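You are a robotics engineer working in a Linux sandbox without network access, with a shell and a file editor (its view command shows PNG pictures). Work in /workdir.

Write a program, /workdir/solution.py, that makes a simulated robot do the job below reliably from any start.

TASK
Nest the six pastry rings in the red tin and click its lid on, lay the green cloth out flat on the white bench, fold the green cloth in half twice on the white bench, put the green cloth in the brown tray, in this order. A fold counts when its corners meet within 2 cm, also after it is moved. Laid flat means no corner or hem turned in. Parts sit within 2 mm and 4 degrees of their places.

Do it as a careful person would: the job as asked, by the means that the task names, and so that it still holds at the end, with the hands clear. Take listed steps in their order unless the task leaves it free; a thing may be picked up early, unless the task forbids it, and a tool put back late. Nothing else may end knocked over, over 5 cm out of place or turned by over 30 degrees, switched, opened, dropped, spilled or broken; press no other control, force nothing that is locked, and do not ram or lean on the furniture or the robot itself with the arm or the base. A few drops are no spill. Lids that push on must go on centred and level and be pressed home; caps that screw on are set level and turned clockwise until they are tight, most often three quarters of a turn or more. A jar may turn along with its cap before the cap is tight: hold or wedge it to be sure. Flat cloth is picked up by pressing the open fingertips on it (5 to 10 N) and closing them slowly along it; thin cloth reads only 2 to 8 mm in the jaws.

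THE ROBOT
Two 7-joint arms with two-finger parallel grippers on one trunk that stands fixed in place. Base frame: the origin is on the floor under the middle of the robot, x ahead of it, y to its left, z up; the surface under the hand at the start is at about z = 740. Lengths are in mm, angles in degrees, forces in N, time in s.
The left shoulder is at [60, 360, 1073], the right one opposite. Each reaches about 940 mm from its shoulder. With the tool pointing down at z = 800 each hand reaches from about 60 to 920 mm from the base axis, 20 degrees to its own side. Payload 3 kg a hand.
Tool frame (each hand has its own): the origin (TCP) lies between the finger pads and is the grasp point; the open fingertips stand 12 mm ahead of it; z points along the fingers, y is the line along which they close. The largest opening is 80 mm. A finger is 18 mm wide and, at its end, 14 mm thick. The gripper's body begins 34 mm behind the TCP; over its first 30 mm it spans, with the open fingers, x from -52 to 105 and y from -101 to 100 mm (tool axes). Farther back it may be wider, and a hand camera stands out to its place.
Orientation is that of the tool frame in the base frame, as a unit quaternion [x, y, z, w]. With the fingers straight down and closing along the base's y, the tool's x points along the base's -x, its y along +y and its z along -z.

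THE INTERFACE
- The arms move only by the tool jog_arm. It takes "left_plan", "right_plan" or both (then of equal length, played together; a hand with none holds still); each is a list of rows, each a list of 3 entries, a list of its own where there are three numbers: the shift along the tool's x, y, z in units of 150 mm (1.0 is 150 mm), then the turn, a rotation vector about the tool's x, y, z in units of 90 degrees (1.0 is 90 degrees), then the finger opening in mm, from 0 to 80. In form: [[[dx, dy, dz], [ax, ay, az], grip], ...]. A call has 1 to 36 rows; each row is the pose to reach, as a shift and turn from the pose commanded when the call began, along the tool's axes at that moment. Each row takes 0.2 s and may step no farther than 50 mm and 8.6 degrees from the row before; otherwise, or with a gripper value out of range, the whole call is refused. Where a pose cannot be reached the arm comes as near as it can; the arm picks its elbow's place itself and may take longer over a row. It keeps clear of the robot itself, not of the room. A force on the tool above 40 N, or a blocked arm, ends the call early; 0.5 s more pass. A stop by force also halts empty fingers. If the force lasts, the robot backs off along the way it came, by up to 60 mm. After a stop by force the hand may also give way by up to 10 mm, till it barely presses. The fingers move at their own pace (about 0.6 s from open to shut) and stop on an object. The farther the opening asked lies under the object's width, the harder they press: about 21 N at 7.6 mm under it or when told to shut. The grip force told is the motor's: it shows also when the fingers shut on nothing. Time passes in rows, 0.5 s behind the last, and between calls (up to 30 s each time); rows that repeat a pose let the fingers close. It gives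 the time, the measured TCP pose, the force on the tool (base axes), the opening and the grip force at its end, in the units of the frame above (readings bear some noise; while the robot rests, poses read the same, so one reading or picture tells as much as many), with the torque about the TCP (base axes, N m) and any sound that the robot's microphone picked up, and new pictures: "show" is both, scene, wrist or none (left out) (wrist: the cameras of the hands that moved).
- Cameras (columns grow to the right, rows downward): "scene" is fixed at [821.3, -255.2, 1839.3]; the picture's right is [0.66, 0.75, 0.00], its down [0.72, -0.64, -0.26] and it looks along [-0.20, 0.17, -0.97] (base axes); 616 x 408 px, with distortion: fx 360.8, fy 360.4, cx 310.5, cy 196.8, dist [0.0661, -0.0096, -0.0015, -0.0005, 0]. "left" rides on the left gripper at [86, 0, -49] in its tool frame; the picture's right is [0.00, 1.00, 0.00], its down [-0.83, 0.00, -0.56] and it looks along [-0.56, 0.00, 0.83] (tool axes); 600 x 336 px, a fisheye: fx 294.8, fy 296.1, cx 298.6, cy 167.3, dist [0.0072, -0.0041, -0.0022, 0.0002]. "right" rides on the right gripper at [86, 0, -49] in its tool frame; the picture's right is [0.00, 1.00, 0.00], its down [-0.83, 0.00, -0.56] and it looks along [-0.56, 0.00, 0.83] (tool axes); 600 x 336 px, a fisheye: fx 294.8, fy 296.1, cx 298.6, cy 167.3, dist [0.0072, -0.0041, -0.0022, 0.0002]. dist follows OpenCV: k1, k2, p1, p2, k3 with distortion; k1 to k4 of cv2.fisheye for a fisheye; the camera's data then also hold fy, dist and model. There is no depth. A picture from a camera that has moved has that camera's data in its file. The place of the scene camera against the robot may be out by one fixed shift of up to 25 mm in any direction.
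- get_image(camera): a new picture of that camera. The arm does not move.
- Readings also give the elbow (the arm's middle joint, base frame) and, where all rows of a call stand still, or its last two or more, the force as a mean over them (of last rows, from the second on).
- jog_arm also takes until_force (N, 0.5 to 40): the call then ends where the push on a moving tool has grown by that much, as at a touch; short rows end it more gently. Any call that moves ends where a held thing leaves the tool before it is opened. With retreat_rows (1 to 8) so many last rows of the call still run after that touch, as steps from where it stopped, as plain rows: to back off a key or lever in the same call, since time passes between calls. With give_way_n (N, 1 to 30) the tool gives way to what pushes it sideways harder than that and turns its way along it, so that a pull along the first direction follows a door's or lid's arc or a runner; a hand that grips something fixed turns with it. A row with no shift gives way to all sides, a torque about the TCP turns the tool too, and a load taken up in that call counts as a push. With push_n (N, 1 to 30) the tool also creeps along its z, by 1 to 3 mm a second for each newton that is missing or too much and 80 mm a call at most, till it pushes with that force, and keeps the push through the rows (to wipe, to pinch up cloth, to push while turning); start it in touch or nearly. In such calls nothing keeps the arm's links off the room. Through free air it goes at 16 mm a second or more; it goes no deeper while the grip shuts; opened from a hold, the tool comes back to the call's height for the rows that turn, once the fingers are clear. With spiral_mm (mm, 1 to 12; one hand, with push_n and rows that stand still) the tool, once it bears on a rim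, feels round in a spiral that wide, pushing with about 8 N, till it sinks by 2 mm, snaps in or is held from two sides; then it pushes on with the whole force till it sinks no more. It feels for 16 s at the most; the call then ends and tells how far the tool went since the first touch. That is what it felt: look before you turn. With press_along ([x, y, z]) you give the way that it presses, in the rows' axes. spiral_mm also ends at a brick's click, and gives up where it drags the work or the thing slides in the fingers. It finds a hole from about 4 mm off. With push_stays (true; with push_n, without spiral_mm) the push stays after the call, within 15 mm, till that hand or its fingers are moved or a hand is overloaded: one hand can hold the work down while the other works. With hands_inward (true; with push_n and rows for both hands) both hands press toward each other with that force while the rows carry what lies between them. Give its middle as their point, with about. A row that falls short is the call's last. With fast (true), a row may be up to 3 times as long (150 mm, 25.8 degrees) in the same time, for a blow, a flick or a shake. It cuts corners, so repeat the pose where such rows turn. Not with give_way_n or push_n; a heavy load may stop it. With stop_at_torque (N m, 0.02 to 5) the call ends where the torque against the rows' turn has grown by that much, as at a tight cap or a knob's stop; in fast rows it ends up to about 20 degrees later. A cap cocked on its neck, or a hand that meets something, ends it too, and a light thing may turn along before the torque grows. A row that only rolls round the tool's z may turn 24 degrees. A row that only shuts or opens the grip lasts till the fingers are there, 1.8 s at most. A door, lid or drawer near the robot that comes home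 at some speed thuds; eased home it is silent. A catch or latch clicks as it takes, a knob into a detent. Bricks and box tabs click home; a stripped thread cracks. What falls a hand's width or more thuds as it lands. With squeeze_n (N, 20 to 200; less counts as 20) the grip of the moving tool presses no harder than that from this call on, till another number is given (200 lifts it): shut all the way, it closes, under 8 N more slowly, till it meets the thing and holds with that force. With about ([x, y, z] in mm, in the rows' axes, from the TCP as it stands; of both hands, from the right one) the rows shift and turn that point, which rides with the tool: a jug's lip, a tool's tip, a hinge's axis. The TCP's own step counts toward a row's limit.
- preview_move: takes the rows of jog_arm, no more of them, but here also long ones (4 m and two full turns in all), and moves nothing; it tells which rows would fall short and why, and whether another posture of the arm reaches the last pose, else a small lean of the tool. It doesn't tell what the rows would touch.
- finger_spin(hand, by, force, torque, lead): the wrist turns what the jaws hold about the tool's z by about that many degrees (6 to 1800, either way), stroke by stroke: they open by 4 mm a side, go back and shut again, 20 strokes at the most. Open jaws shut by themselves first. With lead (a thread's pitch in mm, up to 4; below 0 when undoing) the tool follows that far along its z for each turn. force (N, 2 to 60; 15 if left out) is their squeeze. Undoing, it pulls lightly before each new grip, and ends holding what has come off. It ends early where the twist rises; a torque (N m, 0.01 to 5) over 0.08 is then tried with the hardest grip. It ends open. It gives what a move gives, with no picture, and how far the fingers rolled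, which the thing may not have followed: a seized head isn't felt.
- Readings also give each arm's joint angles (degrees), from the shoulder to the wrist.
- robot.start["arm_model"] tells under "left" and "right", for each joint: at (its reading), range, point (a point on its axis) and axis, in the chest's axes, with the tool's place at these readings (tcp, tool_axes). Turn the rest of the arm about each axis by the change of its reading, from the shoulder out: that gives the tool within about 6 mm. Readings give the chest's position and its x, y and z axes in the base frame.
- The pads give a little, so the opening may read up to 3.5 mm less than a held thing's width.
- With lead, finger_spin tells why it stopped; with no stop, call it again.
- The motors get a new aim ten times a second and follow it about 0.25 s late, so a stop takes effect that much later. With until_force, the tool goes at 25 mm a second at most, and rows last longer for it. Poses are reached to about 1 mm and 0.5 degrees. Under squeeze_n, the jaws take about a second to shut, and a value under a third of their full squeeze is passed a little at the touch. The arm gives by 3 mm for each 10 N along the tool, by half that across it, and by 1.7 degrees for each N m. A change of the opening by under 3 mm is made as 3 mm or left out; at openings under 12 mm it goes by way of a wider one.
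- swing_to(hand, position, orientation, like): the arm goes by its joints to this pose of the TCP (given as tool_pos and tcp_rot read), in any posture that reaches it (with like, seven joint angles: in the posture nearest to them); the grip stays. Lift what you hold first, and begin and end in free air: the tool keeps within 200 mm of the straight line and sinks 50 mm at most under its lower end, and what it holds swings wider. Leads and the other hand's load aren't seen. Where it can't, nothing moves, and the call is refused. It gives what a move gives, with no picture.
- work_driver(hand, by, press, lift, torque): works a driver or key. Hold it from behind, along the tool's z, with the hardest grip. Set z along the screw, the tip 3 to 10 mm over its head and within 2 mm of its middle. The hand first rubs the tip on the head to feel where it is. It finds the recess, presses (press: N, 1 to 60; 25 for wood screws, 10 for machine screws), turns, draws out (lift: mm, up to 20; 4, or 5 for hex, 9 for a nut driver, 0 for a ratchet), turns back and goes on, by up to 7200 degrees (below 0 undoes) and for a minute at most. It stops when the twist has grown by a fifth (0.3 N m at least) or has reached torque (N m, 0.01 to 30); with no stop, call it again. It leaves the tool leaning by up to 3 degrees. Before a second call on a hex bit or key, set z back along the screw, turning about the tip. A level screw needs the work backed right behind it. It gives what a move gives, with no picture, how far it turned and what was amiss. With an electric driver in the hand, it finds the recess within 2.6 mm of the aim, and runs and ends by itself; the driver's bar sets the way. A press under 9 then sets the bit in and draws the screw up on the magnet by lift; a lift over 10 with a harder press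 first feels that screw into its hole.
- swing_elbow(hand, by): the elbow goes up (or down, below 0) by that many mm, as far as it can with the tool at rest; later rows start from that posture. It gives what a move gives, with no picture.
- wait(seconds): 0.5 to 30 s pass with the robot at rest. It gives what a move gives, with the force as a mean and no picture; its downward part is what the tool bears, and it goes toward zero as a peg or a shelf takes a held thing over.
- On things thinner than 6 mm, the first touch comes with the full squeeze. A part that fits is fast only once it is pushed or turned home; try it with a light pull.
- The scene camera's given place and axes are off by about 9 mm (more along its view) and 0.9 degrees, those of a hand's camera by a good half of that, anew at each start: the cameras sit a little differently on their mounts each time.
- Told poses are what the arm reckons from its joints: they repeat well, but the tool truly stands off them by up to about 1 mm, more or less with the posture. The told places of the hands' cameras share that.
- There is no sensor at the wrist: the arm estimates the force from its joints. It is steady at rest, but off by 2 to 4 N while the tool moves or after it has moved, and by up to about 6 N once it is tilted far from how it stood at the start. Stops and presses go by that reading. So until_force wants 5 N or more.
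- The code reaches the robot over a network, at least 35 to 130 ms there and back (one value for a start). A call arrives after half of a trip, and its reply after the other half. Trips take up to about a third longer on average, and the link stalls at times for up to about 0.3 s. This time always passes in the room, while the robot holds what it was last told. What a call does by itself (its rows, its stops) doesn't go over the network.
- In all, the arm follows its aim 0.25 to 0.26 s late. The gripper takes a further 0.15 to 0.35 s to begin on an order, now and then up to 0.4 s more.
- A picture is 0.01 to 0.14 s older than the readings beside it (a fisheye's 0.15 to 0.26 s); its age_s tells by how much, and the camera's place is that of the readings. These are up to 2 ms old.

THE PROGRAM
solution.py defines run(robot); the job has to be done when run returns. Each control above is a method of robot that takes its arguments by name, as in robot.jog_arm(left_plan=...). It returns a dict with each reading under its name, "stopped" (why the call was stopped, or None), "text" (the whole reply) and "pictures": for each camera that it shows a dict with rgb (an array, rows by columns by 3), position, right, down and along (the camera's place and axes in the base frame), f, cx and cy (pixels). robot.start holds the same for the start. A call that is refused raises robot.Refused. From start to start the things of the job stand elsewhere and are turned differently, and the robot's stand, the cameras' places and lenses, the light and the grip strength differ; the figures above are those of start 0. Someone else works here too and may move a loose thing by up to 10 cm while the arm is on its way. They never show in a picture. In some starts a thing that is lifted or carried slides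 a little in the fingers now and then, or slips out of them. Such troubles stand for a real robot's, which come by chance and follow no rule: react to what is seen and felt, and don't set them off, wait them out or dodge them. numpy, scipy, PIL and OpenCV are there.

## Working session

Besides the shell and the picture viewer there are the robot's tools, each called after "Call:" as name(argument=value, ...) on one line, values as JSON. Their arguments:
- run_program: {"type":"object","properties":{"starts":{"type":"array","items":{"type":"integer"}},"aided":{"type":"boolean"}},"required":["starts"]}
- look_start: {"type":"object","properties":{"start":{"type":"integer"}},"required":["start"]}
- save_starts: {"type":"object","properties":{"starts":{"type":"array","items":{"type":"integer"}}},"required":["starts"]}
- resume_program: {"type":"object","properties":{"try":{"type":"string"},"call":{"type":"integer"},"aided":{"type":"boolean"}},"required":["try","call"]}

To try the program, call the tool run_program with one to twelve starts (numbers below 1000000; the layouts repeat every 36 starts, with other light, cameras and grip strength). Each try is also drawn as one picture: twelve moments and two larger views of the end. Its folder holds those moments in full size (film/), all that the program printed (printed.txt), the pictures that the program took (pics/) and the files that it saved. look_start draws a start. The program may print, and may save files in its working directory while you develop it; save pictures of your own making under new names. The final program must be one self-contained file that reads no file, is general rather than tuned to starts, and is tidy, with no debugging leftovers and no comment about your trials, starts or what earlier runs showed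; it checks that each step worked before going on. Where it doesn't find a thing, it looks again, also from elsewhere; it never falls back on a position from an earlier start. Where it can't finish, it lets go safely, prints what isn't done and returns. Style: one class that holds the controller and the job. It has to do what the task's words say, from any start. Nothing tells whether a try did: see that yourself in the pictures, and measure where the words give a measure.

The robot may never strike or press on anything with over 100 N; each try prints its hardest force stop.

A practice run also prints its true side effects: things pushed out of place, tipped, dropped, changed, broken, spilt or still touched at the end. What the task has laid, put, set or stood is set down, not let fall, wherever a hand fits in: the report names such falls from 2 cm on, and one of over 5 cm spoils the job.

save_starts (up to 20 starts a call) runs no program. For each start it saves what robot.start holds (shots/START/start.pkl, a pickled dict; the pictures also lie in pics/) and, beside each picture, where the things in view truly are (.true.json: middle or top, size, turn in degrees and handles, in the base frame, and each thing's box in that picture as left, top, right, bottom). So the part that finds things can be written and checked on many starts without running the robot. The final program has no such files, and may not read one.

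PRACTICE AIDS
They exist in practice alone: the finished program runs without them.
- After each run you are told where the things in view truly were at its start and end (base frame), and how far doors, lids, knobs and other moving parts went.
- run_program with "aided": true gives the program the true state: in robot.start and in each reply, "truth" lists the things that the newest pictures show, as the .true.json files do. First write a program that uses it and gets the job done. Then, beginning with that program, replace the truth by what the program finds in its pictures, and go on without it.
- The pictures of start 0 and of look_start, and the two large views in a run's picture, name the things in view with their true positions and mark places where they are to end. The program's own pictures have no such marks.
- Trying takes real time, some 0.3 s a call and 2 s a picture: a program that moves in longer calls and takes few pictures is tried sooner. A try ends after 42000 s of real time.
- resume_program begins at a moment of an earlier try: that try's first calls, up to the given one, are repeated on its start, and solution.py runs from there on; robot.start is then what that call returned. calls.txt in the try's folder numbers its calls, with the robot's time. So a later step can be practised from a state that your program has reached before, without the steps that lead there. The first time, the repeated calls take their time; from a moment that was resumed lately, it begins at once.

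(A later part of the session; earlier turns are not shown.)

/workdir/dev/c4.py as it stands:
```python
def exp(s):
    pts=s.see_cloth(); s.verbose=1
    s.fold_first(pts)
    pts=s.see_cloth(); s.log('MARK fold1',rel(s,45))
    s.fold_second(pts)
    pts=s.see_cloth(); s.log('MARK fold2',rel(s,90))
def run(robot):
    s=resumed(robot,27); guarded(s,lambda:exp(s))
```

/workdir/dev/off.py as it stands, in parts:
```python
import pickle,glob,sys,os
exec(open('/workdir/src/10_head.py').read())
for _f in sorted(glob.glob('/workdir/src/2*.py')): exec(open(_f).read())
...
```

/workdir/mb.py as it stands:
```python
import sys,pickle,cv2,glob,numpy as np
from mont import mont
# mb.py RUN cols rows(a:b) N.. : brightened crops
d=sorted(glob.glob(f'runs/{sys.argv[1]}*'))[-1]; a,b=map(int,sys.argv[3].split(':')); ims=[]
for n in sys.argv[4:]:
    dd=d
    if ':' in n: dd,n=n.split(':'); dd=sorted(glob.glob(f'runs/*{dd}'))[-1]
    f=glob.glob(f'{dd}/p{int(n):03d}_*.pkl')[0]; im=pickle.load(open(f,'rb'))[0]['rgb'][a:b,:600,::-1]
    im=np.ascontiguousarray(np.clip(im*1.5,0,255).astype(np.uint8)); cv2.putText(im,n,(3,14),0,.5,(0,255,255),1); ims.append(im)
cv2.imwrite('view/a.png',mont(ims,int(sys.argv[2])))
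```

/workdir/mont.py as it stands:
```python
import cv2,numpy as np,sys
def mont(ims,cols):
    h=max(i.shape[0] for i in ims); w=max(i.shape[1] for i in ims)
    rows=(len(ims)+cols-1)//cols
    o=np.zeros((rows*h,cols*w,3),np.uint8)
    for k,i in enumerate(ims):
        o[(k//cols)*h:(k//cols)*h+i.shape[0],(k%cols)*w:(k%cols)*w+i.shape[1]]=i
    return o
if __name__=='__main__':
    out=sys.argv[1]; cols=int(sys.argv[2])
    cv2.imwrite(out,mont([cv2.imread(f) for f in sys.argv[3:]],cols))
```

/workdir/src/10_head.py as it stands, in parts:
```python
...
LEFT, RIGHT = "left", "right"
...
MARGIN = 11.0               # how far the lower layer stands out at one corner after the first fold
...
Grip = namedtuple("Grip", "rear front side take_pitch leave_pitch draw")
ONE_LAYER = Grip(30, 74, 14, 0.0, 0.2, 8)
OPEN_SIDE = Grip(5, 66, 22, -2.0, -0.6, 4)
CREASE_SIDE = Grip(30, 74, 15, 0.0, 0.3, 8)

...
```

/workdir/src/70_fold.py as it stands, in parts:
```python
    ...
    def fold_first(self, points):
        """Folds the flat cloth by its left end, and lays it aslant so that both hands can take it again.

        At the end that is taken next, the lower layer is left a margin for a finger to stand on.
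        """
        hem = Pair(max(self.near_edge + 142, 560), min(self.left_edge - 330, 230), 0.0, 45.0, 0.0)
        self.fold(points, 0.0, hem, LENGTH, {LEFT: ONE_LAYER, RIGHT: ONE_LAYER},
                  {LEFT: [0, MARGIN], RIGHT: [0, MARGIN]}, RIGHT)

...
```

Call:
resume_program(try="059_start27", call=421, aided=true)

```text
start 27: the program ran to its end; ended at 835 s after 50 calls; force stops 0; side effects: none; picture: runs/070_start27/film.png
truly, at the start (base frame, mm): red tin middle [520.0, 266.0, 750.0], turned -20.0 degrees; purple pastry ring middle [623.0, 287.0, 755.0], turned 5.0 degrees; green pastry ring middle [376.0, 263.0, 755.0], turned -68.0 degrees; yellow pastry ring middle [446.0, 399.0, 755.0], turned -130.0 degrees; orange pastry ring middle [666.0, 416.0, 755.0], turned 42.0 degrees; pink pastry ring middle [537.0, 479.0, 755.0], turned 57.0 degrees; teal pastry ring middle [602.0, 146.0, 755.0], turned 48.0 degrees; red tin lid middle [747.0, 204.0, 764.0], turned -171.0 degrees; green cloth middle [585.0, -75.0, 760.0], its own corners [[497.0, 20.0, 741.0], [618.0, -23.0, 741.0], [642.0, -65.0, 760.0], [501.0, -171.0, 742.0]], 22% lying open; white bench top [660.0, -10.0, 740.0], turned -90.0 degrees; shift tray top [520.0, -410.0, 744.0], turned -90.0 degrees; brown tray middle [520.0, -410.0, 755.0], turned -90.0 degrees
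truly, at the end (base frame, mm): red tin middle [523.0, 465.0, 750.0], turned -26.0 degrees; red tin lid middle [523.0, 465.0, 774.0], turned -176.0 degrees; green cloth middle [469.0, -3.0, 746.0], its own corners [[360.0, 101.0, 741.0], [430.0, 117.0, 743.0], [417.0, 112.0, 745.0], [375.0, 117.0, 741.0]], 27% lying open; white bench top [660.0, -10.0, 740.0], turned -90.0 degrees; shift tray top [520.0, -410.0, 744.0], turned -90.0 degrees
```

```bash
cd /workdir && cat runs/070_start27/log.txt | cut -c1-260
```

```text
[779s p2] cloth_outline area 89 (606,-25 a92 b4) (848,246 a87 b4) (663,399 a97 b7) (428,137 a93 b2)
      mid [636.4 189.4] ax 48 L [362.9 352.4] B [240.6 241.2] rough 8 blunt 4
      own [[660,401,742],[424,137,741],[440,137,747],[668,397,752]] nn 17 all 357 open 0.51 top 756
[779s p3] fold1 (v,u,z) [[0,0,742],[20,-354,741],[31,-342,747],[8,3,752]] nn 17 all 357
   corner p4 left [426.6 138.1] moved [-1.1  0.9] true-seen [-2.6 -1.1] z741 a95
   corner p5 right [602.4 -25.4] moved [-4.  -0.6] true-seen [-162.4  162.4] z747 a88
[798s p5] pinch left [485.  169.5 756.6 -43.6 -10.4   2.2] Fz 7 gap 5.1 right [641.8  36.7 755.7 137.1  -9.5  -0.1] Fz 11 gap 2.6
[798s p6]   at [485.  169.5 756.6 -43.6 -10.4   2.2] [641.8  36.7 755.7 137.1  -9.5  -0.1] gaps 5.1 2.6 own [[656,398,742],[465,172,741],[477,176,750],[664,395,752]] nn 16 all 299 open 0.46 top 771
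[801s p9]   carry [573.1 114.5 812.  139.7 205.5] gaps 4.4 2.6 own [[656,398,742],[481,187,779],[486,188,801],[664,395,753]] nn 23 all 278 open 0.42 top 822
[806s p10]   carry [ 340.    -2.3 1075.    92.2  206.5] gaps 4.4 2.6 own [[328,100,752],[332,114,1047],[335,111,1070],[346,116,766]] nn 28 all 318 open 0.06 top 1091
[810s p11]   carry [599.8   7.7 890.   92.2 206.5] gaps 4.4 2.6 own [[361,98,742],[591,124,861],[595,121,884],[375,114,741]] nn 24 all 275 open 0.34 top 905
   corner p12 left [382.5 114.9] moved [-17.5 -10.4] true-seen [-7.5 -0.9] z741 a121
[814s p13]   at [450.6 100.1 792.2 -89.9  -9.6   0.3] [ 459.  -106.9  792.1   89.9   -9.2    0.4] gaps 4.4 2.6 own [[362,99,742],[448,114,763],[449,111,786],[376,114,741]] nn 23 all 98 open 0.27 top 807
   corner p16 left [386.9 119. ] moved [4.4 4.1] true-seen [-10.9  -5. ] z741 a124
   corner p17 right [ 378.2 -122.8] moved [-4.3  5.8] true-seen [-16.2 221.8] z742 a74
[816s p18]   at [444.7 102.  766.2 -92.5  -9.5   1.3] [ 444.3 -104.6  764.4   88.    -9.6    0.2] gaps 4.6 2.6 own [[362,99,742],[441,117,742],[444,113,760],[376,114,741]] nn 21 all 85 open 0.27 top 781
[818s p21]   at [444.7 103.2 762.6 -91.8  -9.8   0.6] [ 444.9 -104.6  762.2   87.9   -9.7    0.1] gaps 4.8 2.6 own [[361,99,742],[434,116,743],[444,114,757],[375,114,741]] nn 21 all 86 open 0.27 top 777
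[824s p24]   at [417.  102.4 757.2 -92.2  -9.9   1.5] [ 424.2 -101.8  756.7   87.9   -9.8   -0.8] gaps 63.1 51.9 own [[362,101,741],[431,117,743],[421,112,745],[378,117,741]] nn 23 all 71 open 0.27 top 772
[825s p27]   at [414.5 103.9 789.4 -92.1  -9.5   0.3] [ 421.3 -101.8  790.4   87.6   -9.7    0.1] gaps 64.2 51.9 own [[360,101,741],[430,117,743],[417,112,745],[375,117,741]] nn 22 all 72 open 0.27 top 774
[827s p29] fold_second 
[835s p30] cloth_outline area 46 (377,-131 a95 b4) (551,-131 a84 b6) (550,125 a85 b5) (361,101 a116 b2)
      mid [458.9  -5.9] ax -88 L [245.4 256. ] B [174.3 192.8] rough 11 blunt 14
      own [[360,101,741],[430,117,743],[417,112,745],[375,117,741]] nn 22 all 72 open 0.27 top 774
[835s p31] MARK fold2 (v,u,z) [[0,0,741],[70,16,743],[57,11,745],[15,16,741]] nn 22 all 72
[835s p31] END real 214
```

```bash
cd /workdir && python3 mb.py 070 2 100:336 19 20 22 23 25 26
```

```text
(no output)
```

View /workdir/view/a.png

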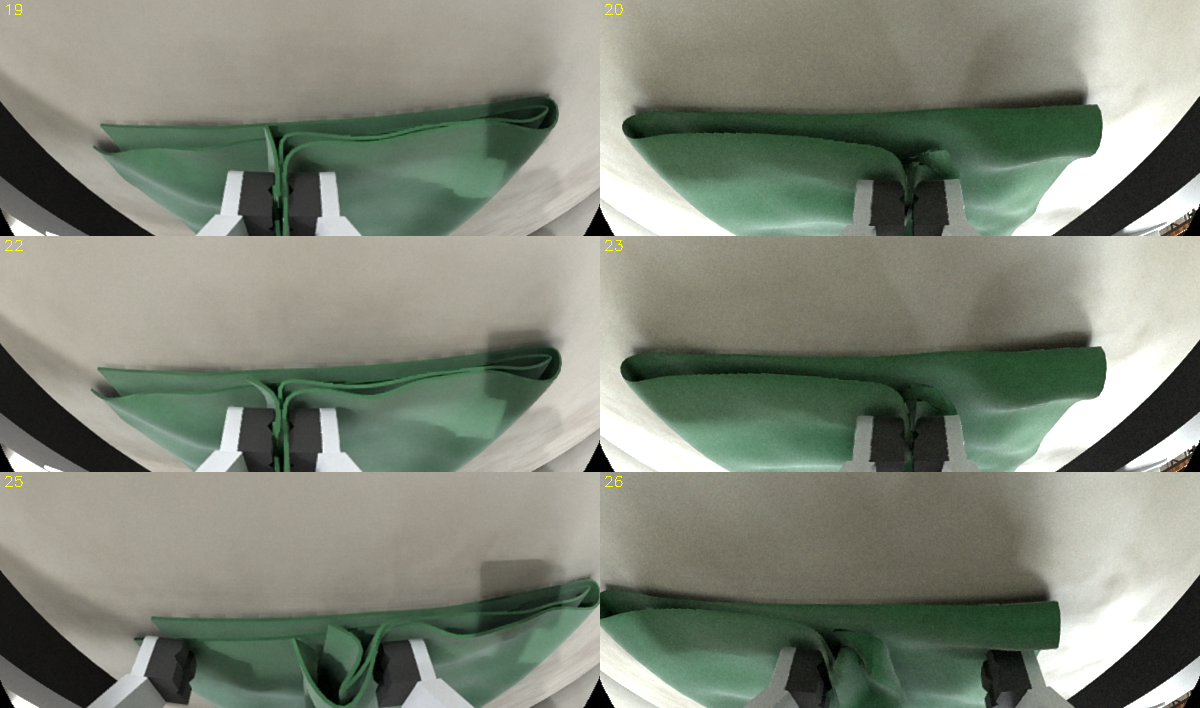

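```bash
cd /workdir
cut -c1-230 runs/056_start27/log.txt | tail -32; grep -n "def fold" -A48 runs/056_start27/solution.py | sed -n 1,110p
```

```text
   hem p15 right off 11.8 light -40 -42 -46 -48 -33 -2 21 33 36 32 24 16 10 7 4 2 1 0 -0 -1 -1 -1 -1 -1 -0 0
[775s p15] pinch left [495.3 158.  754.6 -29.8  -0.1   0.1] Fz 7 gap 2.2 right [697.3  45.4 754.7 150.6   0.3   0.1] Fz 8 gap 2.6
[777s p16]   carry [595.9 101.6 802.  150.4 233.7] gaps 2.2 2.6 own [[587,289,743],[426,45,741],[441,20,743],[591,270,746]] nn 29 all 306 open 0.43 top 805 [4,21,17,140,-17,20,7] [12,62,29,68,-31,57,-103]
[780s p17]   carry [595.9 101.6 950.  150.4 233.7] gaps 2.2 2.6 own [[514,154,762],[492,167,789],[525,118,773],[535,152,775]] nn 37 all 61 open 0.07 top 957 [0,-1,25,139,0,41,-5] [11,50,33,67,-27,69,-106]
[782s p18]   carry [465.8  72.5 955.  120.  233.7] gaps 2.2 2.6 own [[432,166,767],[414,185,793],[417,125,778],[449,152,781]] nn 42 all 62 open 0.08 top 961 [6,-17,22,155,9,40,-38] [-1,15,38,121,-13,47,-75]
[786s p19]   carry [665.  187.5 762.  120.  233.7] gaps 2.2 2.6 own [[471,184,741],[476,218,741],[481,160,746],[497,173,741]] nn 34 all 58 open 0.26 top 776 [-3,33,9,124,-13,22,-43] [18,66,21,67,-31,34,-70]
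[786s p19] lay gaps 2.2 2.6 [607.2 287.6 762.9 -60.    0.1   0.1] [722.6  87.6 762.8 120.2  -1.4 -16. ]
[788s p20]   carry [665.  187.5 759.  120.  233.7] gaps 2.2 2.6 own [[471,183,741],[476,218,741],[482,159,746],[497,173,741]] nn 35 all 60 open 0.26 top 773 [-3,33,9,124,-13,22,-43] [19,67,21,67,-31,34,-70]
[792s p20] fold_second 
[800s p21] cloth_outline area 46 (476,177 a131 b3) (632,-13 a107 b3) (746,72 a102 b4) (619,296 a86 b3) (488,222 a135 b3)
      mid [613.4 139.9] ax -56 L [278.1 257.9] B [141.8 186.1] rough 19 blunt 25
      own [[471,184,741],[476,218,741],[481,161,746],[497,173,741]] nn 34 all 57 open 0.27 top 773
[800s p22] MARK fold2 (v,u,z) [[0,0,741],[21,27,741],[-3,-25,746],[17,-23,741]] nn 34 all 57
[806s p23] find_tray mid [ 518.3 -412.5] ax -0 L [319.1 315.8] B [247.9 248.6] rough 6 blunt 10 true [520.0, -410.0, 755.0]
[822s p24] find_tray mid [ 539.5 -218.3] ax -60 L [316.  317.8] B [247.9 246.8] rough 6 blunt 9 true [541.0, -216.0, 755.0]
[822s p24] slide_tray 
[827s p25] cloth_outline area 47 (476,180 a141 b7) (634,-10 a113 b4) (750,73 a97 b3) (620,297 a88 b3) (483,219 a140 b10)
      mid [610.3 137.7] ax -58 L [275.5 258.5] B [166.1 187.6] rough 19 blunt 25
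      own [[471,184,741],[476,218,741],[481,161,746],[497,173,741]] nn 34 all 57 open 0.27 top 773
[838s p28]   carry [665.  187.5 786.  120.  233.7] gaps 33.7 33.7 own [[471,184,741],[476,218,741],[481,161,746],[497,173,741]] nn 34 all 57 open 0.27 top 773 [-3,30,9,125,-11,24,-44] [24,66,15,59,-18,48,-78]
[840s p29]   carry [665.  187.5 759.  120.  233.7] gaps 33.7 33.4 own [[471,184,741],[476,218,741],[481,161,746],[497,173,741]] nn 34 all 57 open 0.27 top 775 [-2,34,8,124,-12,22,-43] [24,65,13,68,-20,33,-75]
[845s p30]   carry [647.6 177.5 802.  120.  233.7] gaps 2.0 3.3 own [[475,177,741],[477,211,741],[486,153,748],[501,168,741]] nn 34 all 59 open 0.24 top 805 [-3,26,10,129,-11,25,-43] [23,59,15,69,-18,45,-77]
[848s p31]   carry [578.3 137.5 970.  120.  233.7] gaps 2.0 3.3 own [[508,213,779],[502,229,808],[520,191,791],[537,208,790]] nn 34 all 45 open 0.07 top 972 [-3,-4,17,139,1,44,-46] [17,33,20,87,-13,60,-78]
[852s p32]   carry [ 447.  -272.2  959.   120.2  233.7] gaps 2.0 3.3 own [[403,-183,766],[390,-171,796],[407,-211,779],[425,-193,779]] nn 35 all 47 open 0.07 top 963 [26,24,34,108,-17,53,9] [-10,-7,8,145,1,41,-123]
[855s p33]   carry [ 612.9 -175.5  766.   120.2  233.7] gaps 2.0 3.3 own [[415,-177,749],[426,-150,745],[428,-201,754],[440,-186,745]] nn 29 all 52 open 0.26 top 772 [21,48,22,98,-26,38,-2] [0,40,7,110,-9,30,-106]
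[855s p33] lay gaps 2.0 3.3 [554.3 -75.8 765.4 -60.    0.1   0.1] [ 671.1 -276.9  766.3  120.    -0.1    0.2]
[865s p33] stow 
[865s p34] MARK stowed (v,u,z) [[0,0,749],[22,18,745],[0,-26,754],[17,-20,745]] nn 29 all 50
[874s p35] cloth_outline area 48 (424,-176 a120 b1) (573,-375 a105 b5) (708,-283 a94 b4) (572,-60 a85 b3)
      mid [ 566.  -219.1] ax -56 L [270.1 261.1] B [164.1 189.6] rough 14 blunt 17
      own [[424,-171,749],[434,-144,745],[437,-193,754],[449,-180,745]] nn 29 all 50 open 0.27 top 774
[874s p35] END real 747
1682:    def fold_first(self, points):
1683-        """Lifts the flat cloth by its short middle line, so that it hangs in half, and lays it down so.
1684-
1685-        The lower layer is left a margin to be taken by, and the cloth is laid aslant for the arms' sake.
1686-        """
1687-        grasp, hang, line = middle_pair(points, 0.0, (HEM_DEPTH, HEM_DEPTH)), LENGTH / 2 - 5, 60.0
1688-        grasp = ahead(grasp, -(MARGIN + 6) / 2, PRESS_Z)
1689-        self.pinch_with_both(self.side_poses(grasp), points)
1690-        hanging = grasp._replace(z=BENCH_Z + hang + 40)
1691-        self.carry_cloth(hanging, speed=120)
1692-        span = self.stretch(hanging._replace(span=BREADTH - 20), slack=0)
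1693-        crease = [max(self.near_edge + 222, 600), 100] + (LENGTH / 4 - 12) * direction(line - 90)
1694-        end = Pair(*crease, 0.0, line, span - 2, pitch=20)
1695-        self.lay(end, 1, hang)
1696-        self.sweep_off(end, 1, 35)
1697-
1698:    def fold_second(self, points):
1699-        """Lifts the halved cloth by the middles of its margin and its crease, and lays it down with the ridge upright."""
1700-        depths, hang = (MARGIN - 2 - FINGER / 2, 6.0), BREADTH / 2 - 5
1701-        grasp = self.aim_at_sides(ahead(middle_pair(points, 150.0, depths), -3, PRESS_Z), points, depths)
1702-        self.pinch(self.side_poses(grasp))
1703-        grasp = grasp._replace(span=grasp.span + 2)
1704-        self.carry_cloth(grasp._replace(z=PRESS_Z + 50), speed=80)
1705-        self.carry_cloth(grasp._replace(z=BENCH_Z + hang + 40), speed=120, dwell=3)
1706-        crease = [max(self.near_edge + 200, 600), 150] + 75 * direction(30)
1707-        end = Pair(*crease, PRESS_Z + 7, 120.0, grasp.span)
1708-        self.lay(end, 1, hang, run_up=60)
1709-        self.let_go(end)
1710-        return end
1711-
1712-    def let_go(self, end):
1713-        """Sets down the edge that both hands hold, and takes them away."""
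1714-        self.carry_cloth(end, speed=40, dwell=1)
1715-        self.fingers(HANDS, 12, 20, 20)
1716-        self.lift_hands(HANDS)
1717-        aside = 50 * direction(end.line)
1718-        self.move({hand: [self.lean(hand, shifted(self.pose(hand), SIDE[hand] * aside))] for hand in HANDS})
1719-
1720-    def stow(self, grasp, points):
1721-        """Takes the folded cloth again by the ridge where it was let go, and lays it in the tray."""
1722-        hang = BREADTH / 2 - 5
1723-        self.hover(self.pair_poses(grasp), points, 34.0)
1724-        self.move_pair(grasp._replace(z=PRESS_Z + 34), speed=150, dwell=2)
1725-        self.move_pair(grasp, speed=40, dwell=1)
1726-        self.fingers(HANDS, 26, 18, 10, 0, 0, 0)
1727-        self.carry_cloth(ahead(grasp, -20, PRESS_Z + 50), speed=80)
1728-        self.carry_cloth(ahead(grasp, -100, TRAY_RIM_Z + hang + 30), speed=120, dwell=3)
1729-        end = ahead(Pair(*self.tray.middle, 0.0, self.tray.axis + 180, grasp.span), 85, TRAY_FLOOR_Z + TIP + 7)
1730-        self.lay(end, 1, hang, run_up=22, floor=TRAY_FLOOR_Z)
1731-        self.sweep_off(end, 1, 22)
1732-
1733-
1734-import pickle, time, traceback
1735-np.set_printoptions(precision=1, suppress=True, linewidth=220)
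1736-def log(*a):
1737-    with open('log.txt','a') as f: print(*a,file=f)
1738-def tname(n): return n.replace(' pastry ring','').replace('red tin lid','lid').replace('red tin','tin').replace('green cloth','cloth')
1739-class Dev(Job):
1740-    n=0
1741-    def __init__(s,robot):
1742-        super().__init__(robot); s.T={}; s.see(robot.start); s.t0=time.time()
1743-    def see(s,r):
1744-        for t in r.get('truth') or []: s.T[tname(t['name'])]=t
1745-    def log(s,*a): log(f"[{s.state['clock']:.0f}s p{s.n}]",*a)
1746-    def jog(s,plans,**o):
```

```bash
cd /workdir && for r in 039 041 042; do echo == $r; cut -c1-250 runs/${r}_start27/log.txt | tail -22; done; sed -n '/^def exp/,$p' runs/041_start27/solution.py | head -40
```

```text
== 039
[688s p5]   ! stopped in row 12 (right hand): the held thing left the tool; the commanded pose is now the measured one
[688s p5] pinch left [511.4 149.7 756.1 -31.   -0.1   0.1] Fz 3 gap 6.4 right [696.3  42.4 754.9 149.1  -0.3  -0.2] Fz 2 gap 7.9
[691s p5] pinch left [511.8 149.3 755.7 -31.1  -0.2   0.3] Fz 12 gap 3.7 right [697.5  43.2 754.  149.1  -0.2  -0.3] Fz 12 gap 3.5
[691s p6] pinched gaps 3.7 3.5 own [[594,294,743],[428,32,741],[422,33,743],[569,286,744]] nn 26 all 313 open 0.43 top 773
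[693s p8]   carry [602.5  96.1 812.  149.1 215. ] gaps 3.7 3.5 own [[590,277,743],[435,52,741],[429,52,745],[565,270,742]] nn 26 all 277 open 0.38 top 823 [0,22,21,136,-19,23,7] [10,62,33,69,-34,58,-101]
[696s p11]   carry [602.5  96.1 955.  149.1 215. ] gaps 3.7 3.5 own [[521,155,766],[502,157,792],[489,148,793],[504,176,796]] nn 32 all 42 open 0.06 top 971 [-5,0,29,136,0,42,-5] [8,50,37,68,-29,70,-103]
[698s p13]   carry [602.5  96.1 955.  149.1 216.2] gaps 3.7 3.5 own [[523,156,766],[504,159,792],[491,150,793],[505,176,796]] nn 32 all 42 open 0.06 top 972 [-5,0,29,136,-1,42,-5] [8,49,37,69,-29,69,-103]
[699s p14]   carry [602.5  96.1 955.  149.1 227. ] gaps 3.7 3.5 own [[520,153,767],[501,157,793],[488,149,794],[501,172,797]] nn 32 all 42 open 0.06 top 971 [-5,0,29,137,0,42,-5] [8,50,37,69,-29,69,-103]
[699s p14] stretch 219 gaps 3.7 3.5 F [ 2.9 -0.8 -0.6] [-1.8  0.7 -0.3]
[703s p15]   carry [375.   90.  955.   90.  216.7] gaps 3.7 3.5 own [[388,190,766],[380,209,792],[366,215,793],[395,215,796]] nn 33 all 43 open 0.06 top 971 [8,-24,20,161,12,42,-71] [0,-5,46,142,6,41,-47]
[707s p16]   carry [640.   90.  762.   90.  216.7] gaps 3.7 3.5 own [[465,192,741],[489,212,741],[486,216,745],[501,217,742]] nn 31 all 44 open 0.25 top 778 [1,46,14,95,-7,58,-72] [6,61,30,75,-19,67,-52]
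[707s p16] lay gaps 3.7 3.5 [641.  196.8 763.8 -90.6  -0.1 -19.9] [638.9 -20.2 763.2  89.8   0.3  19.8]
[709s p18]   carry [670.   90.  762.   90.  216.7] gaps 4.0 3.5 own [[494,191,741],[517,211,741],[515,216,745],[528,217,742]] nn 30 all 43 open 0.25 top 777 [2,51,13,86,-7,63,-72] [9,67,29,61,-18,74,-55]
[710s p19]   carry [700.   90.  762.   90.  216.7] gaps 4.0 3.5 own [[523,191,741],[546,211,741],[545,216,745],[557,217,742]] nn 30 all 43 open 0.25 top 779 [3,56,13,77,-7,67,-72] [7,66,29,64,-20,64,-57]
[721s p20] released gaps 26.0 26.4 own [[524,191,741],[547,212,741],[545,216,746],[558,217,742]] nn 31 all 43 open 0.27 top 762
[730s p21] cloth_outline area 49 (551,-39 a94 b4) (732,-37 a83 b4) (734,224 a82 b4) (553,217 a133 b6) (524,181 a132 b4)
      mid [634.5  90.6] ax -87 L [255.7 261.5] B [181.4 213.2] rough 20 blunt 25
      own [[524,191,741],[547,212,741],[545,216,746],[558,217,742]] nn 31 all 43 open 0.27 top 762
[732s p22] cloth_outline area 48 (550,-36 a93 b4) (730,-34 a88 b4) (732,225 a79 b5) (552,217 a136 b8) (525,186 a136 b7)
      mid [633.3  92.6] ax -87 L [253.3 258.5] B [179.8 211.4] rough 19 blunt 26
      own [[524,191,741],[547,212,741],[545,216,746],[558,217,742]] nn 31 all 43 open 0.27 top 762
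[732s p22] END real 238
== 041
  gap 35 z 755.6 F 7.4 top [14.4 11.8] bottom [16.8 13.5] p26
  gap 23 z 755.7 F 7.3 top [19. 17.] bottom [19.7 17.8] p28
  gap 16 z 755.8 F 6.1 top [20.9 19.2] bottom [21.1 20.9] p30
  gap 11 z 755.8 F 6.2 top [22.3 19.2] bottom [21.1 20.9] p32
[722s p32] pinch left [516.1 152.2 755.7 -31.2  -0.4  -0. ] Fz 9 gap 3.7
  gap 4 z 755.7 F 9.4 top [23.7 20.1] bottom [21.1 20.9] p34
  lifted 3.7 35
  reopened [-0.  0.] [-0.5  2.6]
   37 own [[601,318,743],[413,34,741],[403,34,744],[571,308,742]] nn 32 all 346 open 0.5 top 757
[738s p38] FORCE 15 755.6 [1.6 0.2 7.6] own [[601,318,743],[413,34,741],[403,34,744],[571,308,742]] nn 32 all 346 open 0.5 top 757
  gap 60 z 755.2 F 17.1 top [3.3 1.4] bottom [3.8 1.4] p40
  gap 48 z 755.3 F 20.3 top [9.3 6.2] bottom [10.3  6.2] p42
  gap 36 z 755.5 F 7.6 top [15.3 11.8] bottom [16.8 11.8] p44
  gap 24 z 755.4 F 14.2 top [21.8 16.6] bottom [23.3 18.9] p46
  gap 16 z 755.4 F 15.6 top [25.9 20.9] bottom [27.1 23.1] p48
  gap 11 z 755.4 F 14.3 top [27.8 22.6] bottom [29.  24.9] p50
[758s p50] pinch left [517.4 151.9 755.4 -31.2  -0.4  -0. ] Fz 15 gap 5.7
  gap 6 z 755.4 F 14.5 top [27.8 23.5] bottom [29.  27.1] p52
  lifted 3.5 53
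  reopened [-0.5 -2.6] [4.1 0.5]
   55 own [[598,315,742],[413,33,741],[402,29,744],[572,308,743]] nn 27 all 347 open 0.5 top 757
[769s p55] END real 336
== 042
  pressed gaps 36.1 35.2 z 755.6 top [22.  21.3] bottom [20.2 19.9] p4
  risen gaps 35.6 35.0 z 768.6 top [20.9 20.4] bottom [19.2 19.9] p6
  step gaps 27.7 27.9 z 769.7 top [20.9 20.4] bottom [19.2 19.9] p8
  step gaps 19.8 20.0 z 766.3 top [20.9 20.4] bottom [19.2 19.9] p10
  step gaps 11.7 12.1 z 761.2 top [22.8 22.1] bottom [19.2 19.9] p12
  shut gaps 3.5 3.5 z 759.3 top [32.6 26.2] bottom [19.7 20.4] p14
[692s p15]   carry [603.5  97.8 802.  149.  214. ] gaps 3.5 3.5 own [[591,285,743],[430,47,741],[424,46,745],[567,277,742]] nn 25 all 292 open 0.4 top 808 [1,23,20,136,-21,22,9] [11,62,31,69,-34,57,-101]
  lift gaps 3.5 3.5 z 800.3 top [42.7 41.2] bottom [29.3 33.1] p17
[695s p18]   carry [603.5  97.8 955.  149.  214. ] gaps 3.5 3.5 own [[519,155,763],[501,160,788],[487,150,789],[505,178,792]] nn 31 all 42 open 0.05 top 963 [-5,1,29,136,0,42,-5] [9,49,36,69,-28,69,-103]
[697s p20]   carry [603.5  97.8 955.  149.  214.9] gaps 3.5 3.5 own [[519,156,763],[500,160,789],[486,150,790],[504,178,793]] nn 32 all 43 open 0.06 top 963 [-5,0,29,136,0,42,-6] [9,50,36,68,-28,70,-104]
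[698s p21]   carry [603.5  97.8 955.  149.  226. ] gaps 3.5 3.5 own [[519,157,763],[500,160,788],[486,151,790],[504,179,793]] nn 32 all 43 open 0.05 top 963 [-4,0,29,137,0,42,-6] [9,50,36,67,-28,70,-104]
[698s p21] stretch 216 gaps 3.5 3.5 F [2.  0.8 0. ] [-2.3  1.2  0.4]
[702s p22]   carry [375.   90.  955.   90.  213.9] gaps 3.5 3.5 own [[387,192,763],[380,211,789],[365,219,790],[397,216,794]] nn 33 all 44 open 0.05 top 964 [8,-24,20,161,12,42,-71] [2,-5,45,142,6,41,-47]
[706s p23]   carry [640.   90.  762.   90.  213.9] gaps 3.7 3.5 own [[460,191,741],[484,210,741],[483,216,745],[494,216,742]] nn 31 all 42 open 0.25 top 771 [2,46,14,95,-6,58,-71] [7,61,29,75,-18,67,-52]
[706s p23] lay gaps 3.7 3.5 [639.3 195.4 763.2 -90.1   0.1 -20. ] [639.2 -19.4 761.1  89.6   0.2  19.9]
[712s p25] released gaps 25.7 25.5 own [[460,190,741],[484,209,741],[483,216,745],[494,216,742]] nn 31 all 43 open 0.27 top 764
[720s p26] cloth_outline area 49 (481,-37 a90 b3) (665,-39 a84 b4) (667,220 a85 b4) (490,216 a134 b6) (461,186 a137 b9)
      mid [567.8  89.8] ax -88 L [259.3 253.5] B [209.5 183.7] rough 19 blunt 26
      own [[460,190,741],[484,209,741],[483,216,745],[494,216,742]] nn 31 all 43 open 0.27 top 764
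[720s p26] END real 194
def exp(s):
    g=Pair(604.5,99.5,PRESS_Z,149,252.); d=direction(g.line); ax=direction(59)
    P=s.pair_poses(g)
    s.park(RIGHT)
    for force,op in ((4,72.),(7,72.),(15,72.)):
        s.grip[LEFT]=op
        a=pose_at(P[LEFT][:2]-22*d,PRESS_Z,P[LEFT][3])
        s.travel(LEFT,raised(a,785),z=785,dwell=3); o0=oc(s); f0=F(s,LEFT)
        s.go(LEFT,raised(a,PRESS_Z+12),until_force=8); s.go(LEFT,raised(a,PRESS_Z-4),speed=10,until_force=5)
        s.fingers([LEFT],*[op]*6,push_n=force)
        s.log('FORCE',force,s.pose(LEFT)[2],F(s,LEFT)-f0,own(s))
        for gap in (60,48,36,24,16,10,0):
            s.fingers([LEFT],(s.grip[LEFT]+gap)/2,gap,gap,push_n=force)
            m=(oc(s)-o0)[:,:2]@ax*[-1,1,1,-1]; n=s.shoot(LEFT).n
            log(f'  gap {s.gap(LEFT):.0f} z {s.pose(LEFT)[2]:.1f} F {(F(s,LEFT)-f0)[2]:.1f} top {m[[3,2]]} bottom {m[[0,1]]} p{n}')
        p=s.pose(LEFT); s.go(LEFT,shifted(p,25*UP),speed=60,dwell=2); log('  lifted',s.gap(LEFT),s.shoot(LEFT).n); s.go(LEFT,shifted(p,5*UP),speed=60); s.go(LEFT,p,speed=10)
        s.fingers([LEFT],*np.linspace(14,80,10),80,80,push_n=force)
        m=(oc(s)-o0)[:,:2]@ax*[-1,1,1,-1]; log('  reopened',m[[3,2]],m[[0,1]])
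        s.go(LEFT,raised(p,800),dwell=2); log('  ',s.shoot(LEFT).n,own(s))
def run(robot):
    s=resumed(robot,27); guarded(s,lambda:exp(s))
```

```bash
cd /workdir
python3 - <<'EOF'
p='src/10_head.py'; s=open(p).read()
s=s.replace("ONE_LAYER = Grip(30, 74, 14, 0.0, 0.2, 8)","ONE_LAYER = Grip(15, 58, 14, 0.0, 0.0, 4)")
s=s.replace("OPEN_SIDE = Grip(5, 66, 22, -2.0, -0.6, 4)","OPEN_SIDE = Grip(13, 70, 22, -1.5, -0.6, 4)")
s=s.replace("CREASE_SIDE = Grip(30, 74, 15, 0.0, 0.3, 8)","CREASE_SIDE = Grip(15, 70, 15, 0.0, 0.0, 4)")
open(p,'w').write(s)
p='src/70_fold.py'; s=open(p).read()
s=s.replace("{LEFT: [0, MARGIN], RIGHT: [0, MARGIN]}","{LEFT: [8, MARGIN], RIGHT: [8, MARGIN]}")
open(p,'w').write(s)
EOF
sed -i 's/s.verbose=1/s.verbose=2/' dev/c4.py; ./build.sh dev/cd.py dev/c4.py
```

```text
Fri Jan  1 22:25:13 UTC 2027
```

Call:
resume_program(try="056_start27", call=385, aided=true)

```text
start 27: the program ran to its end; ended at 831 s after 98 calls; force stops 0; side effects: none; picture: runs/071_start27/film.png
truly, at the start (base frame, mm): red tin middle [520.0, 266.0, 750.0], turned -20.0 degrees; purple pastry ring middle [623.0, 287.0, 755.0], turned 5.0 degrees; green pastry ring middle [376.0, 263.0, 755.0], turned -68.0 degrees; yellow pastry ring middle [446.0, 399.0, 755.0], turned -130.0 degrees; orange pastry ring middle [666.0, 416.0, 755.0], turned 42.0 degrees; pink pastry ring middle [537.0, 479.0, 755.0], turned 57.0 degrees; teal pastry ring middle [602.0, 146.0, 755.0], turned 48.0 degrees; red tin lid middle [747.0, 204.0, 764.0], turned -171.0 degrees; green cloth middle [585.0, -75.0, 760.0], its own corners [[497.0, 20.0, 741.0], [618.0, -23.0, 741.0], [642.0, -65.0, 760.0], [501.0, -171.0, 742.0]], 22% lying open; white bench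 top [660.0, -10.0, 740.0], turned -90.0 degrees; shift tray top [520.0, -410.0, 744.0], turned -90.0 degrees; brown tray middle [520.0, -410.0, 755.0], turned -90.0 degrees
truly, at the end (base frame, mm): red tin middle [523.0, 465.0, 750.0], turned -26.0 degrees; red tin lid middle [523.0, 465.0, 774.0], turned -176.0 degrees; green cloth middle [463.0, 5.0, 747.0], its own corners [[340.0, 104.0, 744.0], [403.0, 122.0, 743.0], [390.0, 102.0, 745.0], [374.0, 92.0, 741.0]], 26% lying open; white bench top [660.0, -10.0, 740.0], turned -90.0 degrees; shift tray top [520.0, -410.0, 744.0], turned -90.0 degrees
```

```bash
cd /workdir && cat runs/071_start27/log.txt | cut -c1-230
```

```text
[706s p2] cloth_outline area 172 (409,-182 a94 b1) (759,-190 a95 b4) (768,301 a86 b2) (417,306 a94 b1)
      mid [588.5  58.6] ax 89 L [491.  488.1] B [351. 350.] rough 6 blunt 4
      own [[762,-187,743],[411,-181,750],[416,306,746],[769,301,744]] nn 353 all 602 open 0.98 top 750
   corner p3 left [769.3 301.2] moved [1.3 0.3] true-seen [-0.3 -0.2] z744 a91
   corner p4 right [420.1 305. ] moved [ 2.9 -0.6] true-seen [-4.1  1. ] z746 a100
[727s p4] pinch left [ 756.   246.7  754.6 -180.5    0.     0. ] Fz 9 gap 2.9 right [433.5 251.4 754.1  -0.7   0.    0.3] Fz 10 gap 2.6
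[727s p5]   at [ 756.   246.7  754.6 -180.5    0.     0. ] [433.5 251.4 754.1  -0.7   0.    0.3] gaps 2.9 2.6 own [[758,-185,743],[408,-176,749],[417,264,741],[770,263,740]] nn 353 all 569 open 0.93 top 757
[728s p8]   carry [594.5 234.1 812.   -0.8 322.5] gaps 2.6 2.6 own [[758,-185,743],[408,-176,749],[420,249,791],[768,236,778]] nn 350 all 552 open 0.86 top 806
[733s p9]   carry [ 517.6  272.4 1227.    45.   320.9] gaps 2.9 2.6 own [[624,380,765],[372,139,781],[383,159,1213],[637,400,1198]] nn 350 all 559 open 0.05 top 1228
[739s p10]   carry [750.9  39.1 972.   45.  320.9] gaps 2.9 2.6 own [[647,361,743],[411,101,741],[619,-72,957],[875,166,943]] nn 351 all 510 open 0.62 top 972
   corner p11 right [413.9 101.6] moved [-22.8  -5.1] true-seen [-2.9 -0.6] z741 a96
[743s p12]   at [ 710.8  294.3  792.5 -135.2    0.     0. ] [484.7  67.7 792.   44.8  -0.1  -0. ] gaps 2.9 2.6 own [[649,361,742],[410,101,741],[464,69,777],[716,307,764]] nn 89 all 370 open 0.52 top 792
   corner p15 left [648.7 359.4] moved [-11.9  11.1] true-seen [0.3 1.6] z742 a106
   corner p16 right [412.5 100.8] moved [-1.3 -0.8] true-seen [-2.5  0.2] z741 a94
[746s p17]   at [ 694.4  313.9  764.6 -132.5    0.     0. ] [476.9  76.3 765.4  47.5  -0.1  -0. ] gaps 2.9 2.6 own [[647,360,745],[409,102,741],[453,71,747],[695,326,741]] nn 59 all 363 open 0.51 top 768
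[748s p20]   at [ 692.8  313.4  761.8 -132.1    0.     0. ] [475.7  75.9 760.2  47.5  -0.1  -0. ] gaps 2.9 2.6 own [[646,360,746],[407,106,741],[456,73,751],[689,329,742]] nn 60 all 360 open 0.51 top 767
[752s p23]   at [ 680.7  325.4  755.4 -132.5    0.3    0.2] [463.7  90.4 755.   47.6  -0.5  -0.1] gaps 46.2 45.5 own [[631,370,741],[398,115,741],[419,103,742],[663,354,741]] nn 36 all 357 open 0.52 top 757
[754s p26]   at [ 677.4  328.9  787.2 -132.4   -0.    -0.3] [460.6  90.8 787.3  47.6   0.    0. ] gaps 47.1 46.6 own [[630,371,741],[398,115,741],[419,103,743],[661,354,743]] nn 35 all 355 open 0.52 top 759
[755s p28] fold_first 
[765s p29] cloth_outline area 90 (578,-55 a86 b4) (835,211 a84 b4) (630,370 a103 b3)
      mid [612.1 159.9] ax 47 L [369.4 341.8] B [259.8 241.9] rough 16 blunt 23
      own [[630,371,741],[398,115,741],[419,103,743],[661,354,743]] nn 35 all 355 open 0.52 top 759
[767s p30] cloth_outline area 91 (401,116 a92 b2) (579,-55 a87 b4) (837,211 a83 b4) (631,372 a100 b3)
      mid [611.8 161. ] ax 47 L [370.3 344.2] B [260.7 246.6] rough 11 blunt 4
      own [[630,371,741],[398,115,741],[419,103,743],[661,354,743]] nn 35 all 355 open 0.52 top 759
[767s p31] MARK fold1 (v,u,z) [[0,0,741],[17,-345,741],[40,-339,743],[34,10,743]] nn 35 all 355
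   corner p32 left [399.4 115.7] moved [-1.2 -0.4] true-seen [-1.4 -0.7] z741 a91
   corner p33 right [577.  -51.2] moved [-1.5  3.5] true-seen [-158.   154.2] z743 a84
[787s p33] pinch left [461.6 150.  756.1 -43.7  -9.5   1.3] Fz 17 gap 3.3 right [613.9   7.5 755.9 136.5  -8.8   0.2] Fz 9 gap 8.8
[787s p34]   at [461.6 150.  756.1 -43.7  -9.5   1.3] [613.9   7.5 755.9 136.5  -8.8   0.2] gaps 3.3 8.8 own [[632,369,741],[431,144,741],[456,138,742],[662,352,743]] nn 35 all 311 open 0.46 top 770
[789s p37]   carry [548.   89.7 812.  136.9 208.6] gaps 3.1 8.6 own [[632,369,741],[450,162,766],[471,151,782],[662,352,743]] nn 35 all 286 open 0.42 top 817
[794s p38]   carry [ 340.     0.  1075.    90.   209.2] gaps 3.1 8.6 own [[323,125,766],[335,117,1029],[332,97,1049],[333,103,765]] nn 28 all 285 open 0.05 top 1083
[798s p39]   carry [600.    0.  890.   90.  209.2] gaps 3.1 8.6 own [[391,120,741],[594,118,845],[591,98,865],[421,100,741]] nn 36 all 236 open 0.31 top 898
   corner p40 left [397.5 122.2] moved [-2.5 -4.4] true-seen [-6.5 -2.2] z741 a110
[802s p41]   at [469.2 108.3 792.1 -90.2  -8.9   0.7] [ 469.5 -102.2  792.    90.2   -8.7    0.1] gaps 3.1 8.6 own [[391,121,741],[465,123,746],[461,103,766],[421,100,741]] nn 37 all 76 open 0.26 top 800
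   corner p44 left [395.4 121.6] moved [-2.1 -0.7] true-seen [-4.4 -0.6] z741 a111
   corner p45 right [ 388.2 -115.4] moved [-9.3  8.5] true-seen [ 32.8 215.4] z741 a72
[804s p46]   at [456.9 106.1 764.  -91.8 -10.4   0.7] [450.5 -98.1 763.9  87.9 -10.6  -0. ] gaps 3.1 8.6 own [[391,120,742],[459,125,743],[445,102,745],[421,100,741]] nn 36 all 68 open 0.26 top 776
[806s p49]   at [456.7 106.3 761.7 -91.8 -10.4   0.7] [451.4 -98.6 762.4  88.4 -10.6  -0.1] gaps 3.1 8.6 own [[391,120,742],[459,125,743],[444,102,744],[421,100,741]] nn 36 all 68 open 0.26 top 774
[812s p52]   at [431.6 104.2 757.2 -91.7 -10.6   0.7] [428.6 -95.5 756.7  88.4 -10.3  -1.1] gaps 60.3 59.2 own [[340,105,741],[404,123,741],[388,101,743],[375,93,741]] nn 37 all 66 open 0.25 top 772
[813s p55]   at [428.2 104.7 790.2 -91.7 -10.4   0.6] [426.1 -96.2 789.5  88.2 -10.2  -0.2] gaps 61.2 59.2 own [[340,104,744],[403,122,743],[390,102,745],[374,92,741]] nn 36 all 66 open 0.26 top 774
[816s p57] fold_second 
[830s p58] cloth_outline area 45 (403,-133 a98 b3) (571,-100 a94 b3) (504,145 a104 b1) (339,105 a91 b5)
      mid [454.    4.4] ax -75 L [246.5 253. ] B [170.9 170.3] rough 13 blunt 5
      own [[340,104,744],[403,122,743],[390,102,745],[374,92,741]] nn 36 all 66 open 0.26 top 774
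[830s p59] MARK fold2 (v,u,z) [[0,0,744],[63,18,743],[50,-2,745],[34,-12,741]] nn 36 all 66
[830s p59] END real 391
```

```bash
cd /workdir && python3 mb.py 071 2 120:336 18 19 21 22 24 25 47 48 50 51
```

```text
(no output)
```

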